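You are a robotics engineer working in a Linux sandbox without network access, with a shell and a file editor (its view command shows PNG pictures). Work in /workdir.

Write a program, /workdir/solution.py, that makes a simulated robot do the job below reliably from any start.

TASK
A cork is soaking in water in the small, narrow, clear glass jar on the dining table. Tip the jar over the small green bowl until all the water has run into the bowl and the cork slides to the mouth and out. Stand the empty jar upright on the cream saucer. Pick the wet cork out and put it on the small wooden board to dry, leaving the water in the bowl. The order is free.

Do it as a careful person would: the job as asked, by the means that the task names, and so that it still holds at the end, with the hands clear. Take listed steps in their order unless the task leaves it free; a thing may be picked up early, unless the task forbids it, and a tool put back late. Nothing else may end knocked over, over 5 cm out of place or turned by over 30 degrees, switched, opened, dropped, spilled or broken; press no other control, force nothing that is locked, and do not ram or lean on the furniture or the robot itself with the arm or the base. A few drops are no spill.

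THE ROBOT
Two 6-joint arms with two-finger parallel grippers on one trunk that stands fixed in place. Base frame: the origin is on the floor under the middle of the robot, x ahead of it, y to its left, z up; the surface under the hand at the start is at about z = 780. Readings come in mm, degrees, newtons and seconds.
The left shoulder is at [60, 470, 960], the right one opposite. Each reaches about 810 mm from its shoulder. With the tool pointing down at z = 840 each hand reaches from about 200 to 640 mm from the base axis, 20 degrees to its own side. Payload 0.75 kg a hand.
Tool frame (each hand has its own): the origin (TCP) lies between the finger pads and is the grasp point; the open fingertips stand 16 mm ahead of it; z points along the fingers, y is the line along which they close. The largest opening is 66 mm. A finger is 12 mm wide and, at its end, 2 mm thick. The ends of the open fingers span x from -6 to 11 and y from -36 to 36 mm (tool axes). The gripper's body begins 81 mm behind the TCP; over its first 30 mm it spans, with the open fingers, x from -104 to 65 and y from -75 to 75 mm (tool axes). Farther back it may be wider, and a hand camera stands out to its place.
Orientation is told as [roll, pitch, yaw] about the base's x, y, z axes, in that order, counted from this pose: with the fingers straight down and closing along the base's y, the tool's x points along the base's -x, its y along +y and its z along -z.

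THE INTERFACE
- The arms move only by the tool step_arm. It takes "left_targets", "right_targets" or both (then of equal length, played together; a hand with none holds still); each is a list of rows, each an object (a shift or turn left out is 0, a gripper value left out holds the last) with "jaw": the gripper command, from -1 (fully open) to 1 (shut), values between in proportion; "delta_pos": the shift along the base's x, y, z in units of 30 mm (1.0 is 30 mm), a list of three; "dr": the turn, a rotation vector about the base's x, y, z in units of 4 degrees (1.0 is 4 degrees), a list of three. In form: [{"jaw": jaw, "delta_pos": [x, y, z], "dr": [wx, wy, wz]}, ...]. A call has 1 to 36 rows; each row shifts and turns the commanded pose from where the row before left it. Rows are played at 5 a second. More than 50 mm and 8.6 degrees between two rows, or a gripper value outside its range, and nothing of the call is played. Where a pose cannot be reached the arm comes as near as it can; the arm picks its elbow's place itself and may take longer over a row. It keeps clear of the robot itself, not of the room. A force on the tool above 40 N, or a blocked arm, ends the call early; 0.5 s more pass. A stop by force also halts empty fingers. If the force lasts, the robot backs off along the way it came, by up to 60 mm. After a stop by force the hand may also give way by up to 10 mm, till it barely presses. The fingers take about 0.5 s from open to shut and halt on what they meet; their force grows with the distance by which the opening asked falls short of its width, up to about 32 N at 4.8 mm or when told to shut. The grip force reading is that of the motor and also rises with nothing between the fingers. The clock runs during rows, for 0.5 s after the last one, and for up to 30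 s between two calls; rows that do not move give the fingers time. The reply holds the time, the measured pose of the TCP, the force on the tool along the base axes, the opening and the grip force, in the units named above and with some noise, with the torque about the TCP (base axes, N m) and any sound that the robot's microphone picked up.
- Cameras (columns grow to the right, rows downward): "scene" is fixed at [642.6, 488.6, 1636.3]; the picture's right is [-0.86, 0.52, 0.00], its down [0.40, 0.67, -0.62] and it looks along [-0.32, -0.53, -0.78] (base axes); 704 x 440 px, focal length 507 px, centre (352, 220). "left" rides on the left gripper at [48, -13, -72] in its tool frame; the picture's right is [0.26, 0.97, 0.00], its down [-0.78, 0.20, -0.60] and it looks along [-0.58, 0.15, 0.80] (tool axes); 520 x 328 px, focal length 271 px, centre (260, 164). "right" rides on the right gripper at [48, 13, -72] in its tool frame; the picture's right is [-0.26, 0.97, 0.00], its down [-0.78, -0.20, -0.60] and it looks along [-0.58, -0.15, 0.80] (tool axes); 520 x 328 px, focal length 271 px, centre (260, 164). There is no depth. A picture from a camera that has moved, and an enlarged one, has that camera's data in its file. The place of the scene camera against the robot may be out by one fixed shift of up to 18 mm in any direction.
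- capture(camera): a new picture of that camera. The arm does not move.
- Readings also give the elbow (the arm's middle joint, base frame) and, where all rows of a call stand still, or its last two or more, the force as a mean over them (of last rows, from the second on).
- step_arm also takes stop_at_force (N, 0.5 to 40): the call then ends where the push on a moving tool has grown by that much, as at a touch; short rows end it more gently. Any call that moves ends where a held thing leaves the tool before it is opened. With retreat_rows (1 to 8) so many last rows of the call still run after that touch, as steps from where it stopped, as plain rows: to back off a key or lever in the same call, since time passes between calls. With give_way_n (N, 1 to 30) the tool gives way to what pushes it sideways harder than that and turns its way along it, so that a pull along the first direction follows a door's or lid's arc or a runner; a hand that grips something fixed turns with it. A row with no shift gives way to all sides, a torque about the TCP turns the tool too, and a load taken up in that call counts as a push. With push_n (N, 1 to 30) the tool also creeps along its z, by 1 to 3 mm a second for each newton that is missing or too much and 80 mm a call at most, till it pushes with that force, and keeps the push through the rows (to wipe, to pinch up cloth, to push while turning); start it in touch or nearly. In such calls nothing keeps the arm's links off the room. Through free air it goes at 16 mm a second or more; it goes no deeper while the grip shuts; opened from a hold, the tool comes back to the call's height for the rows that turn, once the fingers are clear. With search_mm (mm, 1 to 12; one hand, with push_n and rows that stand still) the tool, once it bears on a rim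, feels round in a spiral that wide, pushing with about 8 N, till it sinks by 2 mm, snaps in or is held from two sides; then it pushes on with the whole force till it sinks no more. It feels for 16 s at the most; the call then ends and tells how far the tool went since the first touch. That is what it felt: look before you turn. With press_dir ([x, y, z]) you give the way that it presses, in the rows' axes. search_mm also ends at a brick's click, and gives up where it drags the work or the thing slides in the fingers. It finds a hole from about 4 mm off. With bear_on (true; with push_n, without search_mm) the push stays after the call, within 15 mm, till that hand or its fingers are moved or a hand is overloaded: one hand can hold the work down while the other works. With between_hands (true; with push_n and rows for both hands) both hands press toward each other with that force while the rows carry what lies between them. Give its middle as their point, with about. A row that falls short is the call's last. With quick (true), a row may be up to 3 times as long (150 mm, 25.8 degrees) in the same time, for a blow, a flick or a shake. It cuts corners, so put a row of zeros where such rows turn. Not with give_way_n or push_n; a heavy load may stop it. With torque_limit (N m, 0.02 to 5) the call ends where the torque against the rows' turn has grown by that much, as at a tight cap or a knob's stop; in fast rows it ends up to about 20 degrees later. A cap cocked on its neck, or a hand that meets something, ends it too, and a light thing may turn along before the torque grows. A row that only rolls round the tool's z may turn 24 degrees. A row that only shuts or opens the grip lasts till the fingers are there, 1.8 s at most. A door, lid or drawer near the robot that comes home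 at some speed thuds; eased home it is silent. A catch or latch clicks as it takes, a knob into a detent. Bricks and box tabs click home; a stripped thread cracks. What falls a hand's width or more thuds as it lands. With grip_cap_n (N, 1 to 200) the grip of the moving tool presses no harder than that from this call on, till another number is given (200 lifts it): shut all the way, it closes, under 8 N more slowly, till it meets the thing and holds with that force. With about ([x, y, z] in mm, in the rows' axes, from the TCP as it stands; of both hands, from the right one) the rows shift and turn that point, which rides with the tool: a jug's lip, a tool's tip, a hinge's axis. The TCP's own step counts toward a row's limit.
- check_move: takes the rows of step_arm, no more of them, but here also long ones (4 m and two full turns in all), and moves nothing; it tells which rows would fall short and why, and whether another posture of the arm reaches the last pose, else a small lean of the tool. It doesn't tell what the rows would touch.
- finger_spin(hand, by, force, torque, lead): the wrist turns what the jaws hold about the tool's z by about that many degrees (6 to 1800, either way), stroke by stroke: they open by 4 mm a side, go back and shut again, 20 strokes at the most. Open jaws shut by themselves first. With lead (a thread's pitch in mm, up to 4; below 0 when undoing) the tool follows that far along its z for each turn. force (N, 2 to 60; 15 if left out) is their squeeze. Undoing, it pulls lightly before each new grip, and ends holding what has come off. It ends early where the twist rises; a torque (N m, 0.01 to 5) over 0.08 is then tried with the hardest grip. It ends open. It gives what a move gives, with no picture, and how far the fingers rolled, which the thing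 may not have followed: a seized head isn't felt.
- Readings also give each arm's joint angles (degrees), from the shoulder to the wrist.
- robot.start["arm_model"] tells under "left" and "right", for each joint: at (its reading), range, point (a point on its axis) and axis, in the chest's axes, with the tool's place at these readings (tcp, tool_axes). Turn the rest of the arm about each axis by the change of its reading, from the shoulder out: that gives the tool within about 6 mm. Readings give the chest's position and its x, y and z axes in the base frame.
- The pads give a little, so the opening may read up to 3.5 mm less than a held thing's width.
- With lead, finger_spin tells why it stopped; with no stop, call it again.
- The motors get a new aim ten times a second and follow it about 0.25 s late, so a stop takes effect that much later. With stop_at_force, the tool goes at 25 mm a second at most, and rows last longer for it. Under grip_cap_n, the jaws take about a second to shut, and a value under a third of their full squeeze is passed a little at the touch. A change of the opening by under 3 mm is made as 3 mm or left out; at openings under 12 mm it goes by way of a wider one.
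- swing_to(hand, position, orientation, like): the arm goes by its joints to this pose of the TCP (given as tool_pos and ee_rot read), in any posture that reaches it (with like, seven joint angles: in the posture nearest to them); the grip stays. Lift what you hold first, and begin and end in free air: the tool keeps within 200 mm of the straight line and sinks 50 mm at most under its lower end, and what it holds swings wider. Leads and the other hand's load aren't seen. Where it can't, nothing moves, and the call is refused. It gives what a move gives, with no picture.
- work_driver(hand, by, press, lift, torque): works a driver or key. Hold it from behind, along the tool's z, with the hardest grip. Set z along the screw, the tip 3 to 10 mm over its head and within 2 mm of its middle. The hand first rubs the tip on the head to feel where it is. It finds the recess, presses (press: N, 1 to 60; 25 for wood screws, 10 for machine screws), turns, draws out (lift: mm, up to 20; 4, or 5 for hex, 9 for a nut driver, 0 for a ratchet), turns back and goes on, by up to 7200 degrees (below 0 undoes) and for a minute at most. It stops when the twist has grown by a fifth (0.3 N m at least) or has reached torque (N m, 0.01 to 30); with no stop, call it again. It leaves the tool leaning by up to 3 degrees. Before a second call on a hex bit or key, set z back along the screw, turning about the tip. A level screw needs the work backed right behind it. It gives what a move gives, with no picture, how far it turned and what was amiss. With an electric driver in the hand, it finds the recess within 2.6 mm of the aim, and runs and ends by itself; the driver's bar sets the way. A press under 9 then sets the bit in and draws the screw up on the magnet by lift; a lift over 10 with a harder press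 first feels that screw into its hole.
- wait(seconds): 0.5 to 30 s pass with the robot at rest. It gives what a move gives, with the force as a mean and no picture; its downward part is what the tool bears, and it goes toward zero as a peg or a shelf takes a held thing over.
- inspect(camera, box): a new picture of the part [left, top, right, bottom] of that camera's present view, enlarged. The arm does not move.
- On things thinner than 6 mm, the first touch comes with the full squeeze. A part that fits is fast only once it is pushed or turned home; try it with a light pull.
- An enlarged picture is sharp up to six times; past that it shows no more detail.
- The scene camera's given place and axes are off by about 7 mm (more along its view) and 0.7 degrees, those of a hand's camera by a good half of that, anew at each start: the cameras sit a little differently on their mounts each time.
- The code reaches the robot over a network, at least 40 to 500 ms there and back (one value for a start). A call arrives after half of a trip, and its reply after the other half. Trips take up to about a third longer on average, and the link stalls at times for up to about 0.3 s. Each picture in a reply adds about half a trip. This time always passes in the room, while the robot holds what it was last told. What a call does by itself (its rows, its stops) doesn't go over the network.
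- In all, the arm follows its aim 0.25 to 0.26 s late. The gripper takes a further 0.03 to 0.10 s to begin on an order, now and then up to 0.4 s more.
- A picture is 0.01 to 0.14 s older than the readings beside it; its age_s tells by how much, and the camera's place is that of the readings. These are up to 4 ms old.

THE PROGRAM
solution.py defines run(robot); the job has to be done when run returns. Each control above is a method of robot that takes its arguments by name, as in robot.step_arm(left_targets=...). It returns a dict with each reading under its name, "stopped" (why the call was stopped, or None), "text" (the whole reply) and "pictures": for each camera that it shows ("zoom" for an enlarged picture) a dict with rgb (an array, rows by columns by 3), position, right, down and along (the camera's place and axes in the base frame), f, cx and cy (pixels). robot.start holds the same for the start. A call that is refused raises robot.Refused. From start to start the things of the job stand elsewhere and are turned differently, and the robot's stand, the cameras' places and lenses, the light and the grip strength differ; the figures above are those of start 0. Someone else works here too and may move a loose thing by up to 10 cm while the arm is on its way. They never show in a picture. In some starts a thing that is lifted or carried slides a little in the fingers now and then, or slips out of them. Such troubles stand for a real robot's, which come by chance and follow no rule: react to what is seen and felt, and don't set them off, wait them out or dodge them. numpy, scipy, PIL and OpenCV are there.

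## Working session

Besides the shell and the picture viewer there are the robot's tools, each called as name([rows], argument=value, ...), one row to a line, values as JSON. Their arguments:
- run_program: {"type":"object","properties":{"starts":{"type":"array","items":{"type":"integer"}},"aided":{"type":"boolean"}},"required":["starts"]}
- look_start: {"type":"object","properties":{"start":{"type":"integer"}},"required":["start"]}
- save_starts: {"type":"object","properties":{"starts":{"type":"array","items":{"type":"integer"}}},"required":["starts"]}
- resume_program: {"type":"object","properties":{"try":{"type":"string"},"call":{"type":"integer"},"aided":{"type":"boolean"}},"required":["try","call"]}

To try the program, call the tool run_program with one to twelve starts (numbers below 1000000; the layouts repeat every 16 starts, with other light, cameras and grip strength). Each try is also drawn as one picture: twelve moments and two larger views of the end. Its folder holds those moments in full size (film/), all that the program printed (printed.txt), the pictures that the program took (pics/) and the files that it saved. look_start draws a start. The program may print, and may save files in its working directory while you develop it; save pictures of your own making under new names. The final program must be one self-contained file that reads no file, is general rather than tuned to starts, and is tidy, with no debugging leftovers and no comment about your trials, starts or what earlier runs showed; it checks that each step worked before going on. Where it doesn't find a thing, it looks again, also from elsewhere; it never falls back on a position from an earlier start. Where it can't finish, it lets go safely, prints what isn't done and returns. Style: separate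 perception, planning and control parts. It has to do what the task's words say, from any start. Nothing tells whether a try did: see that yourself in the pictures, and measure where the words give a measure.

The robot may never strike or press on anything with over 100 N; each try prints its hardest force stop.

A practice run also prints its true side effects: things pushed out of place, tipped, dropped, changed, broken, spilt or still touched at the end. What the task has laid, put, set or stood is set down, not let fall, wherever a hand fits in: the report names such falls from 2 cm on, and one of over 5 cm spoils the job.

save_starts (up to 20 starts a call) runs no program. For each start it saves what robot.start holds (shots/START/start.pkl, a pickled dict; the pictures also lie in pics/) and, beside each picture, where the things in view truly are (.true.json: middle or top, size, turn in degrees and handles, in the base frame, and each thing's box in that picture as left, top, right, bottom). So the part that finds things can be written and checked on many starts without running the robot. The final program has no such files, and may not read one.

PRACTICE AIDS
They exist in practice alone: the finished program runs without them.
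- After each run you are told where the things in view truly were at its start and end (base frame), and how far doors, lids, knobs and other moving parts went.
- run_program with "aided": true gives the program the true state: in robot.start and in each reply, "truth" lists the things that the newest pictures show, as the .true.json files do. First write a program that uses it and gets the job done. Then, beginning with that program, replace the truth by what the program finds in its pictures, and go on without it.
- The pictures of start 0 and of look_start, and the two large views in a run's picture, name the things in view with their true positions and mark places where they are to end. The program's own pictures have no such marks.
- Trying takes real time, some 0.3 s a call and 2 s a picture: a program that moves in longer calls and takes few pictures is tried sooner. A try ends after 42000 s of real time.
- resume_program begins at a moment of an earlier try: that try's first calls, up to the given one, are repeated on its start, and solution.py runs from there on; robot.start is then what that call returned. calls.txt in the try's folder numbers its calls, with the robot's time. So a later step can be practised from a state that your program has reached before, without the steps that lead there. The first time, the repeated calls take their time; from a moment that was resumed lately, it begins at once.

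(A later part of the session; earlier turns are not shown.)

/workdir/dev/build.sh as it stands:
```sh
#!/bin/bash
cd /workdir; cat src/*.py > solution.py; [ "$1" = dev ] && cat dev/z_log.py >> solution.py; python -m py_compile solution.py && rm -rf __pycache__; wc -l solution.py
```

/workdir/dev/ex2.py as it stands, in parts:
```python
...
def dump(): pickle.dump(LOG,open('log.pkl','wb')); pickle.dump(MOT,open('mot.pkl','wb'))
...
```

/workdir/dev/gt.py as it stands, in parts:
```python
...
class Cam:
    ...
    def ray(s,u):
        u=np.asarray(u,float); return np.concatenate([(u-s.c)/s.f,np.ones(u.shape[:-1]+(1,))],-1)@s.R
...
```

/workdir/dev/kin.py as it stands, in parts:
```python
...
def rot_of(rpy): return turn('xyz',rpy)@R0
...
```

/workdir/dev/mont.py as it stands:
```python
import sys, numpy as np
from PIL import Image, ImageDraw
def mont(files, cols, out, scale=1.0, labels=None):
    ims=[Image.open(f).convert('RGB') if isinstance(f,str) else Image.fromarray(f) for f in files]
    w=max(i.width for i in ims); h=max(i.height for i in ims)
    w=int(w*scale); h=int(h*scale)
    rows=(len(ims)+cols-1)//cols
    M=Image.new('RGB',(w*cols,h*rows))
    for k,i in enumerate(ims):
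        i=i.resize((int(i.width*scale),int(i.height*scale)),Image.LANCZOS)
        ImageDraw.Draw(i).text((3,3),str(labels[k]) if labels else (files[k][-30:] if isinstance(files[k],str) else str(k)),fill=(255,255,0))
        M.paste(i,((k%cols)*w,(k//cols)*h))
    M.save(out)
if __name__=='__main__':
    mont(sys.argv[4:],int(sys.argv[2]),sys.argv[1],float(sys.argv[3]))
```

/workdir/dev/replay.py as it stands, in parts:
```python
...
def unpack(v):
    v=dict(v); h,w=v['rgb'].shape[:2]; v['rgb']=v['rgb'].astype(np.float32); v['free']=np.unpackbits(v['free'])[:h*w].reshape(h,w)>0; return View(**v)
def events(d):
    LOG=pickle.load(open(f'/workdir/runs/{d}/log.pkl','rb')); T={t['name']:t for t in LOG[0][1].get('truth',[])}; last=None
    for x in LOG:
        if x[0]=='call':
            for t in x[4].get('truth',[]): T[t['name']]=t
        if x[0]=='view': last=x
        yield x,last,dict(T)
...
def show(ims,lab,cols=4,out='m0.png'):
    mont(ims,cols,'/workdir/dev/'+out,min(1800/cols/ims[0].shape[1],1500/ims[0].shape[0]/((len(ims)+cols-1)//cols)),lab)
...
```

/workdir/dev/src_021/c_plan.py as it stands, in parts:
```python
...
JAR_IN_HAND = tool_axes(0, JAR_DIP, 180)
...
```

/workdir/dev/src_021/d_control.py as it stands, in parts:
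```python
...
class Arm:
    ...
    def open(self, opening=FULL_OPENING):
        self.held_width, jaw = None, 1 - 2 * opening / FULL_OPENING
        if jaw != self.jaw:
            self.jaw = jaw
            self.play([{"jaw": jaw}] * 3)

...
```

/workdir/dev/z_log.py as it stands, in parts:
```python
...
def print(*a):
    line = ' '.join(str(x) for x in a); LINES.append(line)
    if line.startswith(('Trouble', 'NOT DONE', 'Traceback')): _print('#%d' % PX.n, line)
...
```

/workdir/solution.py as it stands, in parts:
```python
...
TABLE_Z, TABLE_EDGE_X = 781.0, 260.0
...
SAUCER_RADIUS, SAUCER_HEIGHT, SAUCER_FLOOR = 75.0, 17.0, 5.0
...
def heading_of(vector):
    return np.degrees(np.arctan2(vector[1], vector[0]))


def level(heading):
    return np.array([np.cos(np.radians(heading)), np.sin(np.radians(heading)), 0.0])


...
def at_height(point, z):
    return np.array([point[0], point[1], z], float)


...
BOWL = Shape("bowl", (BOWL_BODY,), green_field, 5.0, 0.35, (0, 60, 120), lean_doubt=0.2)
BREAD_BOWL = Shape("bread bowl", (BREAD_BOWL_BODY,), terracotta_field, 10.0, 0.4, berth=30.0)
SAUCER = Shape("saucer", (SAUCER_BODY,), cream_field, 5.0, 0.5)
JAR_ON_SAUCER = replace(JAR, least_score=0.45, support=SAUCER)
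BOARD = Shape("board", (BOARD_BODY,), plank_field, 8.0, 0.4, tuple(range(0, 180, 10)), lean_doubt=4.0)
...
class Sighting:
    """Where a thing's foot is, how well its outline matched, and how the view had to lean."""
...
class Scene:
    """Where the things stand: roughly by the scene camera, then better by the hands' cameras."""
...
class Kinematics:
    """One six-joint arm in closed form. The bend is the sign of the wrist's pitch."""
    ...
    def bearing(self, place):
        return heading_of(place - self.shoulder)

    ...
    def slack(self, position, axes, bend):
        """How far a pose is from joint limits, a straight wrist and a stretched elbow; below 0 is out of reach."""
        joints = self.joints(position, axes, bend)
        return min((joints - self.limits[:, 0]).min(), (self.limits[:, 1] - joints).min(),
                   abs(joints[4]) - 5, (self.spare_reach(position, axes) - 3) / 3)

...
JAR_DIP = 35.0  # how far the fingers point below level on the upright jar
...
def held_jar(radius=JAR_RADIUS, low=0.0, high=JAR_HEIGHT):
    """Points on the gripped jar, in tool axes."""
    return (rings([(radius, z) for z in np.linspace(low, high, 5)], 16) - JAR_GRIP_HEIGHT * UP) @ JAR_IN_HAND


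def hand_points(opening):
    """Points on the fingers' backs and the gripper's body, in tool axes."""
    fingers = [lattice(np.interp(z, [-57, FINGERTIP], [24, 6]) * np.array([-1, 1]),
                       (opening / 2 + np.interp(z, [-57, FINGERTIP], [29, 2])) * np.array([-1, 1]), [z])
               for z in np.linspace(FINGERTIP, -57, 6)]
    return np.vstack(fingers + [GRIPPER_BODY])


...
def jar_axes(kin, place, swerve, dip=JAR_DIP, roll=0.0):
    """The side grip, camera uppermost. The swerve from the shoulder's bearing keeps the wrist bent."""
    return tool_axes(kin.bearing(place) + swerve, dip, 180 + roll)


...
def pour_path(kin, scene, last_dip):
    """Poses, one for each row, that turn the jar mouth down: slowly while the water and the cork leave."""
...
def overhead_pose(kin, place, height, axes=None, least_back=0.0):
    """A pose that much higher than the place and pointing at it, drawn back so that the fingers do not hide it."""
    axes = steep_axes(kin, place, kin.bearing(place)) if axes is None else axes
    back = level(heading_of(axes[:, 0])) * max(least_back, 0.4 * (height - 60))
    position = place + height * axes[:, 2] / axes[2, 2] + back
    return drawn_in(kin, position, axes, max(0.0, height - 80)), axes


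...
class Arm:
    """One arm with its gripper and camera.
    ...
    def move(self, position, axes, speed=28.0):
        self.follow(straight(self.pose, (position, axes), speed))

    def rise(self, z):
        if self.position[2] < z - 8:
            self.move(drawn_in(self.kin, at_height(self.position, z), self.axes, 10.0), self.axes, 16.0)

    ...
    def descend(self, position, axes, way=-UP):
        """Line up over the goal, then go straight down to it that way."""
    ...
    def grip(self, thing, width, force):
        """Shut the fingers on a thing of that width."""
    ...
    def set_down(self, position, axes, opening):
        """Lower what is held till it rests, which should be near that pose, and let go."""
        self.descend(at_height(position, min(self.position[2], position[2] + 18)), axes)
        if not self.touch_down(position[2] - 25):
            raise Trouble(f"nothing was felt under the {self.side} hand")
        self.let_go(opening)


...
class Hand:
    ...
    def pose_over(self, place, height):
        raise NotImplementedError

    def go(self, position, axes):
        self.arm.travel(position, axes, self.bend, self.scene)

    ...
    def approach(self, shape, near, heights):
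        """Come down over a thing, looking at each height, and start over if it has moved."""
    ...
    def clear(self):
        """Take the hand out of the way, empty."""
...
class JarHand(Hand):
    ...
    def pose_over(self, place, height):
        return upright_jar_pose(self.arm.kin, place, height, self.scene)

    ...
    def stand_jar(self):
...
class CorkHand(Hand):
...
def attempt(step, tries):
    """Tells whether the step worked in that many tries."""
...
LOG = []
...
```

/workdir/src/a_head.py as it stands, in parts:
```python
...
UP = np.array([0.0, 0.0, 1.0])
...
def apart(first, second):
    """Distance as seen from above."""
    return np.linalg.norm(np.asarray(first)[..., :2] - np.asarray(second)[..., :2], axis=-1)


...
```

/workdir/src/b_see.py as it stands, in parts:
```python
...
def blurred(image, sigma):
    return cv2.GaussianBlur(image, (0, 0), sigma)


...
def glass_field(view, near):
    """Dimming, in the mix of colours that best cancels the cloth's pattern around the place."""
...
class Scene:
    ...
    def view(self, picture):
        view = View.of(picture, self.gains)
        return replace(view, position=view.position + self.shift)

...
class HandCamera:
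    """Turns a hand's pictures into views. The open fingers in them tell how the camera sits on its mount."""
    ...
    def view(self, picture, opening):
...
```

```bash
cd /workdir/dev && cat > an_hold.py <<'EOF'
from replay import *
for d in sorted(os.listdir('../runs')):
    if int(d[:3])<10 or not os.path.exists(f'../runs/{d}/log.pkl'): continue
    out=[]; t0=None; held=False; tl=[]
    for x,lv,T in events(d):
        if x[0]!='call' or 'left_tool_pos' not in x[4] or 'glass jar' not in T: continue
        r=x[4]; w=r['left_gripper_width']; p=np.array(r['left_tool_pos']); A=gt.rot_of(r['left_ee_rot']); J=T['glass jar']
        if 40<w<53:
            if not held: held=True; t0=r['clock']; d0=p[2]-J['centre'][2]; out.append('| grip w%.1f h%.0f:'%(w,d0+47.5)); last=None
            up=A@JAR_IN_HAND[2]
            if up[2]>.995 and any(t['name']=='glass jar' for t in r.get('truth',[])):
                now=(p[2]-J['centre'][2]-d0,J['tilt'])
                if last is None or abs(now[0]-last[0])>4 or abs(now[1]-last[1])>2.5: out.append('t%.0f s%.0f tilt%d'%(r['clock']-t0,*now)); last=now
        elif held:
            held=False; out.append('LOST t%.0f'%(r['clock']-t0) if w<20 else 'open')
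    print(d,*out)
EOF
python an_hold.py | cut -c1-250
```

```text
010_start17 | grip w46.8 h65: t0 s0 tilt0 t27 s-0 tilt3 open
010_start18 | grip w47.1 h67: t0 s0 tilt1 open
010_start19 | grip w46.9 h68: t0 s0 tilt0 open | grip w46.6 h62: t0 s0 tilt0 open
010_start20 | grip w47.0 h66: t0 s0 tilt0 open
010_start22 | grip w47.0 h65: t0 s0 tilt1 t23 s-2 tilt8 open | grip w47.2 h64: t0 s0 tilt0 t5 s0 tilt3 open | grip w46.8 h60: t0 s0 tilt0 t1 s29 tilt7 t5 s28 tilt4 open
010_start23 | grip w46.5 h68: t0 s0 tilt0 t25 s1 tilt11 open
010_start24 | grip w46.6 h72: t0 s0 tilt1 open | grip w46.6 h66: t0 s0 tilt0 open | grip w46.6 h67: t0 s0 tilt0 open | grip w46.6 h66: t0 s0 tilt0 open
010_start25 | grip w46.5 h61: t0 s0 tilt0 t25 s-1 tilt3 open
010_start26 | grip w46.8 h62: t0 s0 tilt1 open
010_start28 | grip w47.2 h69: t0 s0 tilt1 open
010_start29 | grip w47.0 h69: t0 s0 tilt1 t25 s0 tilt8 t29 s5 tilt10 open
010_start30 | grip w47.5 h70: t0 s0 tilt0 open
011_start200 | grip w46.7 h67: t0 s0 tilt1 t25 s-0 tilt7 t26 s-1 tilt4 open
011_start201 | grip w46.8 h70: t0 s0 tilt0 open
011_start202 | grip w46.8 h62: t0 s0 tilt1 t24 s-0 tilt5 open
011_start203 | grip w47.1 h66: t0 s0 tilt0 open
011_start204 | grip w47.7 h69: t0 s0 tilt1 open
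011_start205 | grip w47.1 h71: t0 s0 tilt0 open
011_start206 | grip w47.2 h71: t0 s0 tilt0 t24 s-2 tilt4 t37 s2 tilt1 open
011_start207 | grip w47.1 h70: t0 s0 tilt0 open
011_start208 | grip w46.9 h57: t0 s0 tilt0 t29 s1 tilt3 open
011_start209 | grip w47.1 h67: t0 s0 tilt1 open
011_start210 | grip w46.9 h65: t0 s0 tilt1 t24 s-1 tilt5 open
011_start211 | grip w46.8 h61: t0 s0 tilt1 open
015_start201 | grip w46.8 h70: t0 s0 tilt1 open
015_start207 | grip w47.1 h68: t0 s0 tilt0 t31 s1 tilt3 open
015_start400 | grip w47.1 h64: t0 s0 tilt0 open
015_start401 | grip w47.0 h69: t0 s0 tilt1 open
015_start402 | grip w47.5 h69: t0 s0 tilt0 open
015_start403 | grip w47.2 h66: t0 s0 tilt0 open
015_start404 | grip w47.2 h67: t0 s0 tilt0 t24 s-1 tilt3 open
015_start405 | grip w47.1 h66: t0 s0 tilt1 open
015_start406 | grip w47.1 h64: t0 s0 tilt1 open
015_start408 | grip w47.0 h68: t0 s0 tilt1 t33 s-1 tilt6 open
015_start409 | grip w46.9 h68: t0 s0 tilt1 t26 s0 tilt12 open
015_start411 | grip w46.9 h70: t0 s0 tilt0 t24 s-1 tilt3 open
016_start416 | grip w47.0 h61: t0 s0 tilt1 t25 s3 tilt11 open
016_start418 | grip w46.8 h63: t0 s0 tilt1 open
016_start421 | grip w47.0 h65: t0 s0 tilt0 open
016_start423 | grip w47.2 h70: t0 s0 tilt1 t40 s-5 tilt1 open
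016_start424 | grip w46.5 h63: t0 s0 tilt0 open
016_start425 | grip w47.0 h69: t0 s0 tilt1 t2 s29 tilt0 t27 s36 tilt9 LOST t29 | grip w48.1 h74: t0 s0 tilt0 open
016_start427 | grip w46.9 h69: t0 s0 tilt0 t24 s-1 tilt4 t27 s4 tilt7 open
016_start428 | grip w47.5 h66: t0 s0 tilt1 open
017_start416 | grip w47.0 h66: t0 s0 tilt1 open | grip w47.7 h95: t0 s0 tilt0 LOST t4 | grip w49.3 h64: t0 s0 tilt0 open
017_start423 | grip w47.2 h69: t0 s0 tilt2 open | grip w47.5 h94: t0 s0 tilt1 open | grip w46.4 h58: t0 s0 tilt0 t46 s-5 tilt1 open
017_start430 | grip w45.4 h62: t0 s0 tilt0 open | grip w45.9 h88: t0 s0 tilt0 open
017_start431 | grip w47.0 h66: t0 s0 tilt1 open | grip w47.2 h88: t0 s0 tilt0 open
017_start432 | grip w47.0 h65: t0 s0 tilt0 open | grip w47.5 h92: t0 s0 tilt1 t25 s1 tilt8 t29 s8 tilt9 t33 s8 tilt5 t36 s8 tilt2 open
017_start434 | grip w47.5 h65: t0 s0 tilt1 open | grip w47.8 h84: t0 s0 tilt1 open
017_start435 | grip w46.9 h65: t0 s0 tilt1 open | grip w47.7 h94: t0 s0 tilt1 LOST t10 | grip w50.5 h62: t0 s0 tilt0 t26 s-2 tilt5 t37 s-1 tilt2 open
017_start438 | grip w46.9 h65: t0 s0 tilt0 open | grip w47.9 h92: t0 s0 tilt1 open | grip w46.9 h68: t0 s0 tilt0 open
018_start433 | grip w47.1 h68: t0 s0 tilt1 t28 s1 tilt4 t44 s-1 tilt1 open
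018_start436 | grip w47.0 h69: t0 s0 tilt1 open
018_start437 | grip w47.3 h65: t0 s0 tilt0 t27 s1 tilt5 open
018_start439 | grip w47.0 h67: t0 s0 tilt0 t2 s30 tilt0 open | grip w47.5 h65: t0 s0 tilt1 t33 s-1 tilt5 t36 s2 tilt8 t51 s-0 tilt5 open
018_start440 | grip w46.9 h67: t0 s0 tilt1 open | grip w47.4 h96: t0 s0 tilt1 open | grip w47.1 h70: t0 s0 tilt0 t31 s-0 tilt11 open
018_start441 | grip w46.7 h72: t0 s0 tilt1 open
018_start442 | grip w47.3 h65: t0 s0 tilt0 open | grip w47.6 h94: t0 s0 tilt0 open | grip w47.4 h67: t0 s0 tilt0 open
018_start443 | grip w47.2 h71: t0 s0 tilt0 open | grip w47.6 h95: t0 s0 tilt0 t9 s-5 tilt1 open | grip w47.2 h69: t0 s0 tilt0 open
018_start444 | grip w46.8 h61: t0 s0 tilt0 open
018_start445 | grip w47.0 h71: t0 s0 tilt1 open | grip w47.7 h96: t0 s0 tilt1 open | grip w46.6 h63: t0 s0 tilt0 t33 s-2 tilt3 t51 s-4 tilt0 open
018_start446 | grip w46.8 h65: t0 s0 tilt0 open
018_start447 | grip w46.7 h61: t0 s0 tilt0 t28 s1 tilt8 open
020_start448 | grip w47.0 h68: t0 s0 tilt1 open
020_start450 | grip w47.6 h66: t0 s0 tilt0 t1 s29 tilt0 open | grip w47.2 h59: t0 s0 tilt0 LOST t5 | grip w47.2 h66: t0 s0 tilt0 t5 s0 tilt4 t31 s2 tilt8 t35 s6 tilt8 open
020_start451 | grip w46.9 h66: t0 s0 tilt0 t30 s0 tilt7 t35 s1 tilt4 open
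020_start454 | grip w47.0 h64: t0 s0 tilt0 open
020_start456 | grip w47.0 h69: t0 s0 tilt1 open
020_start457 | grip w47.1 h70: t0 s0 tilt0 t28 s2 tilt6 t43 s-1 tilt3 open
020_start459 | grip w46.9 h63: t0 s0 tilt0 open
020_start460 | grip w48.0 h67: t0 s0 tilt1 open
020_start472 | grip w46.9 h68: t0 s0 tilt1 open
020_start473 | grip w47.0 h70: t0 s0 tilt0 t33 s0 tilt3 t44 s-1 tilt0 open
020_start475 | grip w47.2 h71: t0 s0 tilt0 open
020_start476 | grip w47.8 h66: t0 s0 tilt0 t35 s3 tilt7 open
028_start1020 | grip w46.8 h63: t0 s0 tilt1 t100 s-1 tilt4 t105 s-1 tilt1 open
028_start1028 | grip w47.0 h69: t0 s0 tilt0 t4 s3 tilt5 LOST t7 | grip w48.9 h68: t0 s0 tilt0 t28 s1 tilt4 open
```

```bash
cd /workdir/dev && cat > mk_holds.py <<'EOF'
"""views of the held, upright jar with its true tilt and grip height"""
from replay import *
def pack(view): return dict(view.__dict__, rgb=view.rgb.astype(np.float16), free=np.packbits(view.free))
out=[]
for d in sorted(os.listdir('../runs')):
    if int(d[:3])<15 or not os.path.exists(f'../runs/{d}/log.pkl'): continue
    seen=set()
    for x,lv,T in events(d):
        if x[0]=='view' and x[2]=='left' and x[6] and 'glass jar' in T:
            p,A=x[4]; key=tuple(np.round(p/3))
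            if key in seen: continue
            seen.add(key); J=T['glass jar']
            out.append((d,x[1],x[3],A,J['tilt'],p[2]-J['centre'][2]+47.5,apart(p,T['saucer']['centre'])<50))
st=None
d='/workdir/runs/027_start1028/'; st=pickle.load(open('../runs/028_start1028/log.pkl','rb'))[0][1]
def load(n):
    j=json.load(open(d+f'pics/{n}_left.json')); j['rgb']=cv2.imread(d+f'pics/{n}_left.png')[...,::-1]; return j
cam=HandCamera(st['pictures']['left'],np.array(st['left_tool_pos']),gt.rot_of(st['left_ee_rot']),66)
for n in ('005','008','010','012'): cam.view(load(n),66)
for n in ('017','020','030','034','043','048'):
    v=cam.view(load(n),47); out.append(('027_1028',int(n),pack(v),v.axes.T@cam.axes,-1,-1,n in('030','043','048')))
pickle.dump(out,open('/tmp/holds.pkl','wb')); print(len(out))
EOF
python mk_holds.py && python - <<'EOF'
from replay import *
H=pickle.load(open('/tmp/holds.pkl','rb'))
sel=[h for h in H if h[6] and h[4]>=8][::3][:3]+[h for h in H if h[6] and h[4]==0][::20][:2]+H[-4:-1]
ims=[];lab=[]
for d,n,v,A,tilt,h,sau in sel:
    v=unpack(v); f=glass_field(v,v.pivot-65*UP); g=f-blurred(f,12)
    ims+=[np.clip(v.rgb,0,255).astype(np.uint8),np.repeat((np.clip(g/2.5+.5,0,1)*255*v.free).astype(np.uint8)[...,None],3,2)]; lab+=[f'{d} #{n} tilt {tilt} h {h:.0f}','']
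show(ims,lab)
EOF
```

```text
235
```

View /workdir/dev/m0.png

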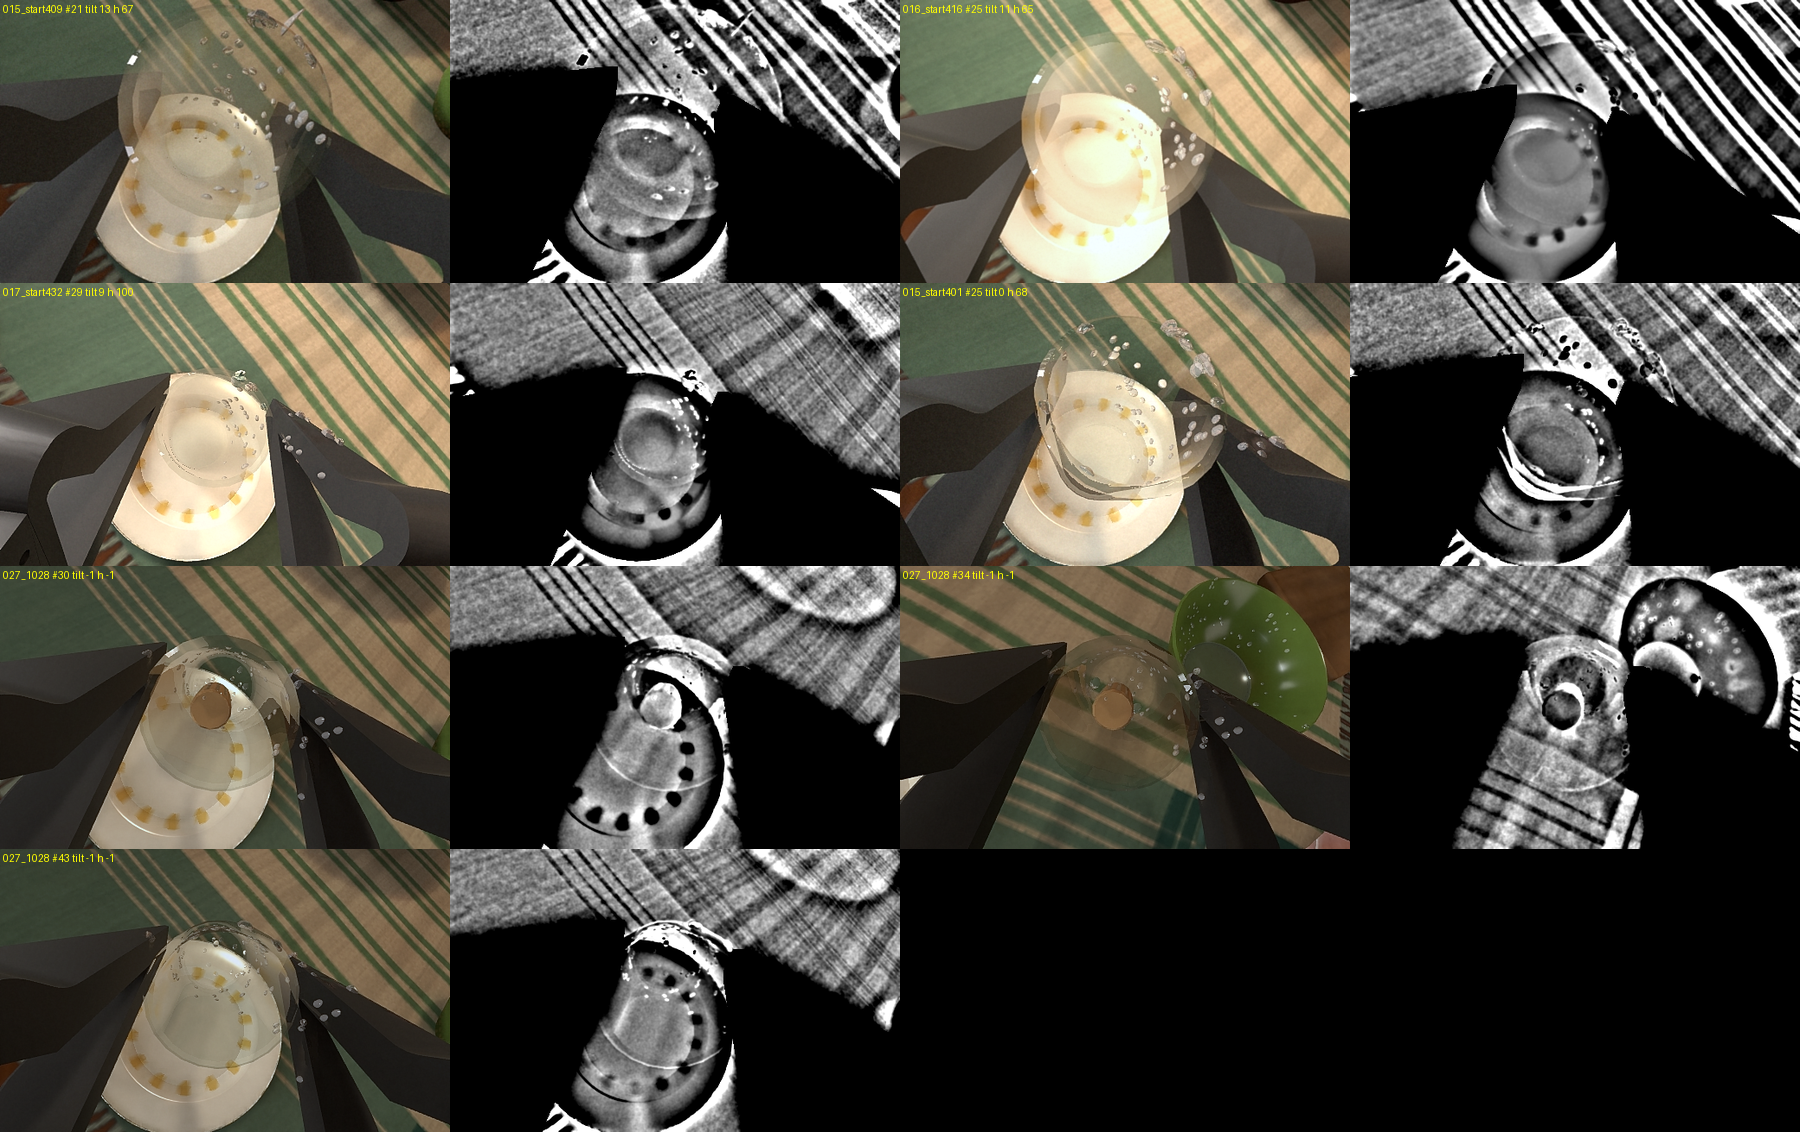

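```bash
cd /workdir && cat > dev/z_gen.py <<'EOF'

# ---------------- data generation: the jar held at known pivots
def gen(robot):
    arms = Arm(robot, "left"), Arm(robot, "right")
    scene = Scene(robot.start["pictures"]["scene"], [arm.camera.first_view for arm in arms])
    left, right = JarHand(arms[0], scene), CorkHand(arms[1], scene); arm = left.arm; kin = arm.kin
    DATA = []; rng = np.random.default_rng(int(abs(robot.start['left_tool_pos'][1]) * 10))
    def true(): return [t for t in [x for x in LOG if x[0] == 'call' and any(t['name'] == 'glass jar' for t in x[4].get('truth', []))][-1][4]['truth'] if t['name'] == 'glass jar'][0]
    def rec(kind, a, delta, h):
        v = a.view(); DATA.append((kind, delta, h, pack(v), arm.pose, a.pose, true())); print('REC', kind, delta, h, true()['tilt'])
    def looks(delta, h):
        left.go(*pour_path(kin, scene, 6)[0]); rec('own', arm, delta, h)
        rk = right.arm.kin; place = at_height(arm.position, TABLE_Z)
        right.go(*overhead_pose(rk, place - 170 * level(rk.bearing(place)), 190)); rec('side', right.arm, delta, h)
        left.go(*left.pose_over(scene[SAUCER].place, 50)); rec('saucer', arm, delta, h)
    try:
        right.clear(); attempt(left.empty_jar, 5); looks(0, 65); left.stand_jar()
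        for delta in rng.permutation([-10, 15, 28, 40]):
            h = rng.uniform(78, 84) if delta < 0 else rng.uniform(62, 86)
            jar = left.approach(JAR_ON_SAUCER, scene[SAUCER].place, (105, 60))
            swerve = heading_of(arm.axes[:, 2]) - kin.bearing(jar.place); axes = jar_axes(kin, jar.place, swerve, JAR_DIP + delta)
            arm.move(jar.place + (h + 60) * UP, axes); arm.descend(jar.place + h * UP, axes); arm.grip(jar, 52, 30); arm.rise(arm.position[2] + 50)
            looks(delta, h)
            floor = scene[SAUCER].place + SAUCER_FLOOR * UP
            arm.move(floor + (h + 40) * UP, axes); arm.set_down(floor + h * UP, axes, 66); print('SET', true())
    finally:
        pickle.dump(DATA, open('data.pkl', 'wb'))
_run = gen
EOF
dev/build.sh dev && cat dev/z_gen.py >> solution.py && cd dev && python - <<'EOF'
from common import *
for n in range(16):
    st=pickle.load(open(f'/workdir/shots/{n}/start.pkl','rb')); TT=json.load(open(f'/workdir/shots/{n}/pics/000_scene.true.json'))['things']
    T={t['name']:at_height(t['centre'],781) for t in TT}; tb=T['saucer']+[334,-254,0]; kin=Kinematics(st,'left'); rk=Kinematics(st,'right')
    sc=Scene.__new__(Scene); sc.things={sh:Sighting(sh,sh.bodies[0],p) for sh,p in ((BOWL,T['bowl']),(SAUCER,T['saucer']),(BOARD,T['wooden board']),(BREAD_BOWL,tb))}
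    p,A=pour_path(kin,sc,6)[0]; place=at_height(p,781); q,B=overhead_pose(rk,place-170*level(rk.bearing(place)),190)
    cam=q+B@[48,13,-72]; ray=p-20*UP-cam; loc=np.array([[-0.26,0.97,0],[-0.78,-0.2,-0.6],[-0.58,-0.15,0.8]])@B.T@ray
    L=np.vstack([hand_points(50),held_jar()])@A.T+p; R=hand_points(66)@B.T+q
    print(n,p,q,'slack %.0f'%rk.slack(q,B,1),'dist %.0f slant %.0f'%(np.linalg.norm(ray),np.degrees(np.arccos(-ray[2]/np.linalg.norm(ray)))),'px',loc[:2]/loc[2]*271+[260,164],'gap %.0f'%np.linalg.norm(L[:,None]-R,axis=2).min(),'cross %.0f'%(heading_of(ray)-heading_of(A[:,2])))
EOF
```

```text
1246 solution.py
0 [396.6  61.9 901. ] [ 277.8 -125.7  971. ] slack 48 dist 315 slant 59 px [314.2 273.1] gap 107 cross 93
1 [406.7  88.5 901. ] [ 289.6 -100.1  971. ] slack 40 dist 315 slant 59 px [314.2 273.1] gap 104 cross 90
2 [417.4 108.9 901. ] [300.8 -80.  971. ] slack 33 dist 315 slant 59 px [314.2 273.1] gap 101 cross 88
3 [387.4  98.7 901. ] [276.7 -93.7 971. ] slack 40 dist 315 slant 59 px [314.2 273.1] gap 108 cross 94
4 [395.5  64.9 901. ] [ 277.5 -123.2  971. ] slack 48 dist 315 slant 59 px [314.2 273.1] gap 108 cross 93
5 [356.8  67.  901. ] [ 249.5 -127.3  971. ] slack 51 dist 315 slant 59 px [314.2 273.1] gap 114 cross 100
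6 [399.9  46.9 901. ] [ 277.9 -138.6  971. ] slack 51 dist 315 slant 59 px [314.2 273.1] gap 107 cross 92
7 [399.  23. 901.] [ 273.2 -159.9  971. ] slack 52 dist 315 slant 59 px [314.2 273.1] gap 107 cross 92
8 [528.8  39.4 901. ] [ 378.4 -124.   971. ] slack 29 dist 315 slant 59 px [314.2 273.1] gap 82 cross 73
9 [416.8  65.1 901. ] [ 293.6 -119.6  971. ] slack 44 dist 315 slant 59 px [314.2 273.1] gap 70 cross 52
10 [396.8  66.9 901. ] [ 278.8 -121.2  971. ] slack 47 dist 315 slant 59 px [314.2 273.1] gap 107 cross 92
11 [487.2  63.  901. ] [ 348.4 -110.2  971. ] slack 32 dist 315 slant 59 px [314.2 273.1] gap 88 cross 79
12 [496.6  10.8 901. ] [ 347.4 -153.5  971. ] slack 42 dist 315 slant 59 px [314.2 273.1] gap 87 cross 77
13 [374.6  -8.2 901. ] [ 249.6 -191.7  971. ] slack 54 dist 315 slant 59 px [314.2 273.1] gap 111 cross 96
14 [405.5 -10.  901. ] [ 272.2 -187.5  971. ] slack 53 dist 315 slant 59 px [314.2 273.1] gap 105 cross 91
15 [439.7   1.8 901. ] [ 300.5 -171.1  971. ] slack 52 dist 315 slant 59 px [314.2 273.1] gap 98 cross 86
```

```bash
cd /workdir && ls && ls dev && wc -l src/*.py solution.py && cat dev/build.sh
```

```text
dev
pics
runs
shots
solution.py
src
start0
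an1.py
an_cork.py
an_f2.py
an_f3.py
an_f4.py
an_far.py
an_fric.py
an_hold.py
an_lat.py
an_pour.py
an_reach.py
an_td.py
an_td2.py
an_touch.py
base.py
big13.pkl
build.sh
camerr.py
cloth.pkl
col.py
common.py
corks.pkl
evalf.py
ex1.py
ex2.py
exp_grip.py
fing.py
flat.py
gt.py
inbowl.pkl
inhand.py
inhand_pics.py
kin.py
m0.png
m1.png
m2.png
map.pkl
mapembed.py
mk_holds.py
mk_scenes.py
mkexp.py
mkmap.py
mkmap2.py
mock.py
mont.py
o1.txt
o2.txt
o3.txt
reg0.py
reg1.py
replay.py
solution_005.py
solution_021.py
solution_027.py
src_004
src_005b
src_011b
src_016
src_018
src_021
t_1016.py
t_2035.py
t_bb.py
t_bfalse.py
t_bfit.py
t_bfit2.py
t_bmask.py
t_bread.py
t_cf.py
t_cf2.py
t_cf3.py
t_cl2.py
t_cl3.py
t_cl4.py
t_cloth.py
t_core.py
t_cork.py
t_fb.py
t_fine.py
t_h3.py
t_h4.py
t_hbread.py
t_held.py
t_held2.py
t_injar.py
t_js.py
t_miss.py
t_mount.py
t_nobread.py
t_obs.py
t_one.py
t_pl.py
t_plan.py
t_plan2.py
t_plan3.py
t_prop.py
t_prop2.py
t_prop3.py
t_prop4.py
t_sbread.py
t_sc2.py
t_sc3.py
t_scene.py
t_scene2.py
t_scene3.py
t_sl.py
t_sl2.py
t_start.py
t_tilt.py
t_wb.py
x_drop.py
x_slide.py
z_gen.py
z_log.py
    94 src/a_head.py
   428 src/b_see.py
   217 src/c_plan.py
   184 src/d_control.py
   261 src/e_job.py
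  1274 solution.py
  2458 total
#!/bin/bash
cd /workdir; cat src/*.py > solution.py; [ "$1" = dev ] && cat dev/z_log.py >> solution.py; python -m py_compile solution.py && rm -rf __pycache__; wc -l solution.py
```

```bash
cd /workdir && cat src/a_head.py src/c_plan.py
```

```text
"""Empty a jar of water and a cork into a bowl, stand the jar on a saucer, put the cork on a board.

Lengths are in mm and angles in degrees, in the base frame unless said otherwise.
The arms' readings are off by several mm and degrees, differently in each posture, so every
grasp and set-down is steered by the hand's own camera from close to its final posture.

Perception fits the outlines of known shapes to pictures. Planning turns what was seen into poses
and paths. Control plays them on an arm. The job strings these together: the left hand takes the
jar, the right hand the cork.
"""
from dataclasses import dataclass, replace

import cv2
import numpy as np
from scipy.optimize import least_squares
from scipy.spatial.transform import Rotation

TABLE_Z, TABLE_EDGE_X = 781.0, 260.0
JAR_RADIUS, JAR_HEIGHT, JAR_GRIP_HEIGHT = 26.0, 95.0, 65.0
BOWL_RADIUS, BOWL_HEIGHT, BOWL_FLOOR, BOWL_FLOOR_RADIUS = 70.0, 61.0, 5.0, 31.0
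SAUCER_RADIUS, SAUCER_HEIGHT, SAUCER_FLOOR = 75.0, 17.0, 5.0
BOARD_SIDES, BOARD_HEIGHT = (160.0, 150.0), 20.0
CORK_RADIUS, CORK_LENGTH = 11.5, 40.0
FULL_OPENING = 66.0
WORK_AREA, WORK_RADIUS = np.array([300.0, 0.0, TABLE_Z]), 480.0  # all that the hands can reach
MOVED_AT_MOST = 130.0  # how far a thing may be from where it was last seen
SCENE_ERROR = 70.0  # how far the scene camera and a hand's camera may disagree
PLAIN_SCORE = 0.6  # an outline that matches worse may be a patch of bare, shiny table
NEUTRAL_GAINS = np.ones(3, np.float32)


class Trouble(Exception):
    """A step could not be done."""


# ======================================================================== geometry

UP = np.array([0.0, 0.0, 1.0])
FINGERS_DOWN = np.diag([-1.0, 1.0, -1.0])


def turn(axes, angles):
    return Rotation.from_euler(axes, angles, degrees=True).as_matrix()


def turn_by(vector):
    return Rotation.from_rotvec(vector, degrees=True).as_matrix()


def turn_between(first, second):
    """The rotation vector that takes one orientation to the other."""
    return Rotation.from_matrix(second @ first.T).as_rotvec(degrees=True)


def angle_between(first, second):
    return np.linalg.norm(turn_between(first, second))


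def tool_axes(heading, dip, roll=0.0):
    """Fingers toward the heading and dipped below level, rolled about their own axis."""
    return turn("ZY", [heading, dip - 90]) @ FINGERS_DOWN @ turn("z", roll)


def heading_of(vector):
    return np.degrees(np.arctan2(vector[1], vector[0]))


def level(heading):
    return np.array([np.cos(np.radians(heading)), np.sin(np.radians(heading)), 0.0])


def apart(first, second):
    """Distance as seen from above."""
    return np.linalg.norm(np.asarray(first)[..., :2] - np.asarray(second)[..., :2], axis=-1)


def at_height(point, z):
    return np.array([point[0], point[1], z], float)


def rings(profile, count=48):
    """Points on a solid of revolution, from its (radius, height) pairs."""
    angle = np.linspace(0, 2 * np.pi, count, endpoint=False)
    return np.vstack([np.c_[r * np.cos(angle), r * np.sin(angle), np.full(count, z)] for r, z in profile])


def lattice(xs, ys, zs):
    return np.array([[x, y, z] for x in xs for y in ys for z in zs], float)


def ramp(value, low, high):
    return np.clip((value - low) / (high - low), 0, 1)




# ======================================================================== planning

class Kinematics:
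    """One six-joint arm in closed form. The bend is the sign of the wrist's pitch."""
    LEVEL = tool_axes(0, 0)

    def __init__(self, start, side):
        model = start["arm_model"][side]
        point = np.array(model["point"])
        upper_arm, outward = point[3] - point[1], level(heading_of(model["tcp"] - point[1]))
        self.shoulder = point[1] + start["chest position"]
        self.upper = np.linalg.norm(upper_arm)
        self.fore = np.linalg.norm(point[5] - point[3])
        self.hand = np.linalg.norm(model["tcp"] - point[5])
        self.crank = np.degrees(np.arctan2(upper_arm @ outward, upper_arm[2])) - model["at"][1]
        self.mirror = -np.sign(model["axis"][0][2])
        self.signs = np.array([-self.mirror, 1, 1, -self.mirror, 1, -self.mirror])
        self.limits = np.delete(model["range"], 2, axis=0)

    def bearing(self, place):
        return heading_of(place - self.shoulder)

    def wrist(self, position, axes):
        return position - self.hand * axes[:, 2] - self.shoulder

    def spare_reach(self, position, axes):
        return self.upper + self.fore - np.linalg.norm(self.wrist(position, axes))

    def joints(self, position, axes, bend):
        """The joint angles for a pose, or for the nearest one when it is too far."""
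        wrist = self.wrist(position, axes)
        span = np.linalg.norm(wrist)
        yaw, chord = heading_of(wrist), np.degrees(np.arccos(wrist[2] / span))
        at_shoulder, at_wrist = (np.degrees(np.arccos(np.clip((a * a + span ** 2 - b * b) / (2 * a * span), -1, 1)))
                                 for a, b in ((self.upper, self.fore), (self.fore, self.upper)))
        rest = turn("ZY", [yaw, chord + at_wrist - 90]).T @ axes @ self.LEVEL.T
        wrist_angles = np.degrees([np.arctan2(bend * rest[1, 0], -bend * rest[2, 0]),
                                   bend * np.arccos(np.clip(rest[0, 0], -1, 1)),
                                   np.arctan2(bend * rest[0, 1], bend * rest[0, 2])])
        arm_angles = [yaw, chord - at_shoulder - self.crank, at_shoulder + at_wrist + self.crank]
        return np.r_[arm_angles, wrist_angles] * self.signs

    def pose(self, joints):
        q = joints * self.signs
        upper, fore = turn("ZY", [q[0], q[1] + self.crank - 90]), turn("ZY", [q[0], q[1] + q[2] - 90])
        axes = fore @ turn("XYX", q[3:]) @ self.LEVEL
        return self.shoulder + self.upper * upper[:, 0] + self.fore * fore[:, 0] + self.hand * axes[:, 2], axes

    def slack(self, position, axes, bend):
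        """How far a pose is from joint limits, a straight wrist and a stretched elbow; below 0 is out of reach."""
        joints = self.joints(position, axes, bend)
        return min((joints - self.limits[:, 0]).min(), (self.limits[:, 1] - joints).min(),
                   abs(joints[4]) - 5, (self.spare_reach(position, axes) - 3) / 3)

    def paced(self, postures, slowness=1):
        """Postures for the rows after the first. A nearly straight elbow reads its friction as force: go slowly."""
        rows = []
        for before, after in zip(postures, postures[1:]):
            elbow_step = max(1.5, (min(before[2], after[2]) - self.crank) / 10)
            count = slowness * (1 + int(max(abs(after[2] - before[2]) / elbow_step, abs(after - before).max() / 12)))
            rows.extend(np.linspace(before, after, count + 1)[1:])
        return rows


JAR_BEND, CORK_BEND = -1, 1
JAR_DIP = 35.0  # how far the fingers point below level on the upright jar
SWERVES = (20, 25, 30, 15, 35, 12, 40, 50)  # in order of preference
STAND_OFF, STAND_OFF_HEIGHT = 132.0, 55.0  # the jar's foot before the pour, from the bowl's foot
LIP_SETBACK = 16.0  # how far short of the bowl's middle the lip stays
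FINGERTIP = 16.0  # ahead of the TCP
CORK_OPENING, SNUG_OPENING = 40.0, 29.0
EASY_SPARE_REACH, EASY_SLACK, CLEARANCE = 32.0, 9.0, 18.0

GRIPPER_BODY = np.vstack([lattice([-25, 25], np.linspace(-75, 75, 7), [-81, -111]),
                          lattice([-95, -60], [-24, 0, 24], [-81]), lattice([-104], [-24, 0, 24], [-102, -111]),
                          lattice([45, 65], [-30, 0, 30], [-66, -81, -111])])
JAR_IN_HAND = tool_axes(0, JAR_DIP, 180)


def held_jar(radius=JAR_RADIUS, low=0.0, high=JAR_HEIGHT):
    """Points on the gripped jar, in tool axes."""
    return (rings([(radius, z) for z in np.linspace(low, high, 5)], 16) - JAR_GRIP_HEIGHT * UP) @ JAR_IN_HAND


def hand_points(opening):
    """Points on the fingers' backs and the gripper's body, in tool axes."""
    fingers = [lattice(np.interp(z, [-57, FINGERTIP], [24, 6]) * np.array([-1, 1]),
                       (opening / 2 + np.interp(z, [-57, FINGERTIP], [29, 2])) * np.array([-1, 1]), [z])
               for z in np.linspace(FINGERTIP, -57, 6)]
    return np.vstack(fingers + [GRIPPER_BODY])


def headroom(points, things):
    """The least height of the points over the table and the things with their berths."""
    ground = np.full(len(points), TABLE_Z)
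    for thing in things:
        outside = apart(points, thing.place) - thing.radius - thing.shape.berth
        ground = np.maximum(ground, np.interp(outside, [0, 25], [max(thing.place[2], TABLE_Z) + thing.height, TABLE_Z]))
    return (points[:, 2] - ground).min()


def drawn_in(kin, position, axes, most):
    """The position, brought nearer to the shoulder till the elbow is well bent."""
    back = np.clip(EASY_SPARE_REACH - kin.spare_reach(position, axes), 0, most)
    return position - back * level(heading_of(kin.wrist(position, axes)))


def straight(start, end, speed):
    """Poses, one for each row, that ease along a straight line. The speed is in mm for a row."""
    shift, twist = end[0] - start[0], turn_between(start[1], end[1])
    count = int(np.ceil(max(np.linalg.norm(shift), 5 * np.linalg.norm(twist), 1.0) / speed))
    shares = np.sin(np.arange(1, count + 1) / count * np.pi / 2) ** 2
    return [(start[0] + part * shift, turn_by(part * twist) @ start[1]) for part in shares]


def route(kin, start, end, points, things, speed):
    """A straight way if the points (tool axes) keep clear of the things on it, else one up, across and down."""
    line = straight(start, end, 8.0)
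    lack = max(CLEARANCE - headroom(points @ axes.T + position, things) for position, axes in line)
    raised = [(drawn_in(kin, position + lack * UP, axes, 10.0), axes) for position, axes in (start, end)]
    stops = [start, *raised, end] if lack > 3 else [start, end]
    return [pose for first, second in zip(stops, stops[1:]) for pose in straight(first, second, speed)]


def jar_axes(kin, place, swerve, dip=JAR_DIP, roll=0.0):
    """The side grip, camera uppermost. The swerve from the shoulder's bearing keeps the wrist bent."""
    return tool_axes(kin.bearing(place) + swerve, dip, 180 + roll)


def upright_jar_pose(kin, foot, height, things):
    """The hand's pose that much over its grip on a jar standing at the foot."""
    position = foot + JAR_GRIP_HEIGHT * UP

    def merit(swerve):
        axes = jar_axes(kin, foot, swerve)
        slack = min(kin.slack(position + lift * UP, axes, JAR_BEND) for lift in (0, 100))
        return min(slack, headroom(hand_points(FULL_OPENING) @ axes.T + position, things) - 5, EASY_SLACK)

    axes = jar_axes(kin, foot, max(SWERVES, key=merit))
    return drawn_in(kin, position + height * UP, axes, max(0.0, height - 60)), axes


def pour_pose(kin, scene, swerve, roll, last_dip):
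    """The lowest safe pose at that roll.

    The jar starts beside the bowl. As it tips, its lip moves to short of the middle, since the cork flies onward.
    """
    bowl, dip = scene[BOWL], np.interp(roll, [60, 175], [JAR_DIP, last_dip])
    axes = jar_axes(kin, bowl.place, swerve, dip, roll)
    jar_up = axes @ JAR_IN_HAND[2]
    tilt = np.arccos(min(1.0, jar_up[2]))
    flow = level(heading_of(jar_axes(kin, bowl.place, swerve, dip, max(roll, 60)) @ JAR_IN_HAND[2]))
    lip = (JAR_HEIGHT - JAR_GRIP_HEIGHT) * jar_up + JAR_RADIUS * (flow * np.cos(tilt) - UP * np.sin(tilt))
    beside = bowl.place - STAND_OFF * level(heading_of(axes[:, 2]) - 50)
    over = drawn_in(kin, bowl.place - LIP_SETBACK * flow - lip + 90 * UP, axes, 12.0)
    position = at_height(beside + (over - beside) * ramp(np.degrees(tilt), 10, 68),
                         TABLE_Z + JAR_GRIP_HEIGHT + STAND_OFF_HEIGHT)
    points = np.vstack([hand_points(2 * JAR_RADIUS), held_jar()]) @ axes.T + position
    return position + max(0.0, CLEARANCE + 4 - headroom(points, scene)) * UP, axes


def pour_path(kin, scene, last_dip):
    """Poses, one for each row, that turn the jar mouth down: slowly while the water and the cork leave."""
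    def merit(swerve):
        poses = [pour_pose(kin, scene, swerve, roll, last_dip) for roll in np.linspace(0, 175, 12)]
        slack = min(kin.slack(*pose, JAR_BEND) for pose in poses)
        return slack > 0, min(slack, EASY_SLACK) - max(position[2] for position, _ in poses) // 10

    swerve = max(SWERVES, key=merit)
    if not merit(swerve)[0]:
        raise Trouble("the bowl is out of reach for pouring")
    rolls = np.r_[np.arange(0, 70, 5), np.arange(70, 176, 2.5)]
    return [pour_pose(kin, scene, swerve, roll, last_dip) for roll in rolls]


def steep_axes(kin, place, heading):
    """Fingers down with the tool's x against the heading, tilted away from the shoulder as the reach needs."""
    for tilt in range(0, 45, 3):
        axes = turn_by(level(kin.bearing(place) - 90) * tilt) @ tool_axes(heading, 90)
        if min(kin.slack(place + lift * UP, axes, CORK_BEND) for lift in (20, 60)) > EASY_SLACK:
            break
    return axes


def overhead_pose(kin, place, height, axes=None, least_back=0.0):
    """A pose that much higher than the place and pointing at it, drawn back so that the fingers do not hide it."""
    axes = steep_axes(kin, place, kin.bearing(place)) if axes is None else axes
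    back = level(heading_of(axes[:, 0])) * max(least_back, 0.4 * (height - 60))
    position = place + height * axes[:, 2] / axes[2, 2] + back
    return drawn_in(kin, position, axes, max(0.0, height - 80)), axes


def cork_axes(kin, cork, heading):
    """The fingers close across a lying cork; of its two ends, the one nearer to the heading is taken."""
    if cork.radius > CORK_LENGTH / 2 - 3:
        heading += (cork.yaw - heading + 90) % 180 - 90
    return steep_axes(kin, cork.place, heading)


def cork_grip_point(cork, axes, bowl):
    """The hand points at the cork's middle and goes as deep as keeps the fingertips clear.

    Near the bowl's wall it shifts a little inward, and minds the wall's slope.
    """
    point, in_bowl = cork.points().mean(0), cork.shape is CORK_IN_BOWL
    if in_bowl:
        for way in level(heading_of(axes[:, 0])), level(heading_of(axes[:, 1])):
            point = point + way * np.interp((bowl.place - point) @ way, [-21, -13, 13, 21], [-3.5, 0, 0, 3.5])
    for depth in np.arange(15.0, -40.0, -0.5):
        tips = point + depth * axes[:, 2] + hand_points(SNUG_OPENING)[:4] @ axes.T
        heights = tips[:, 2] - cork.shape.ground_z
        wall = np.maximum(apart(tips, bowl.place) - BOWL_FLOOR_RADIUS, 0) * in_bowl
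        if heights.mean() > 5 and (heights - wall).min() > 1:
            break
    return point + depth * axes[:, 2]
```

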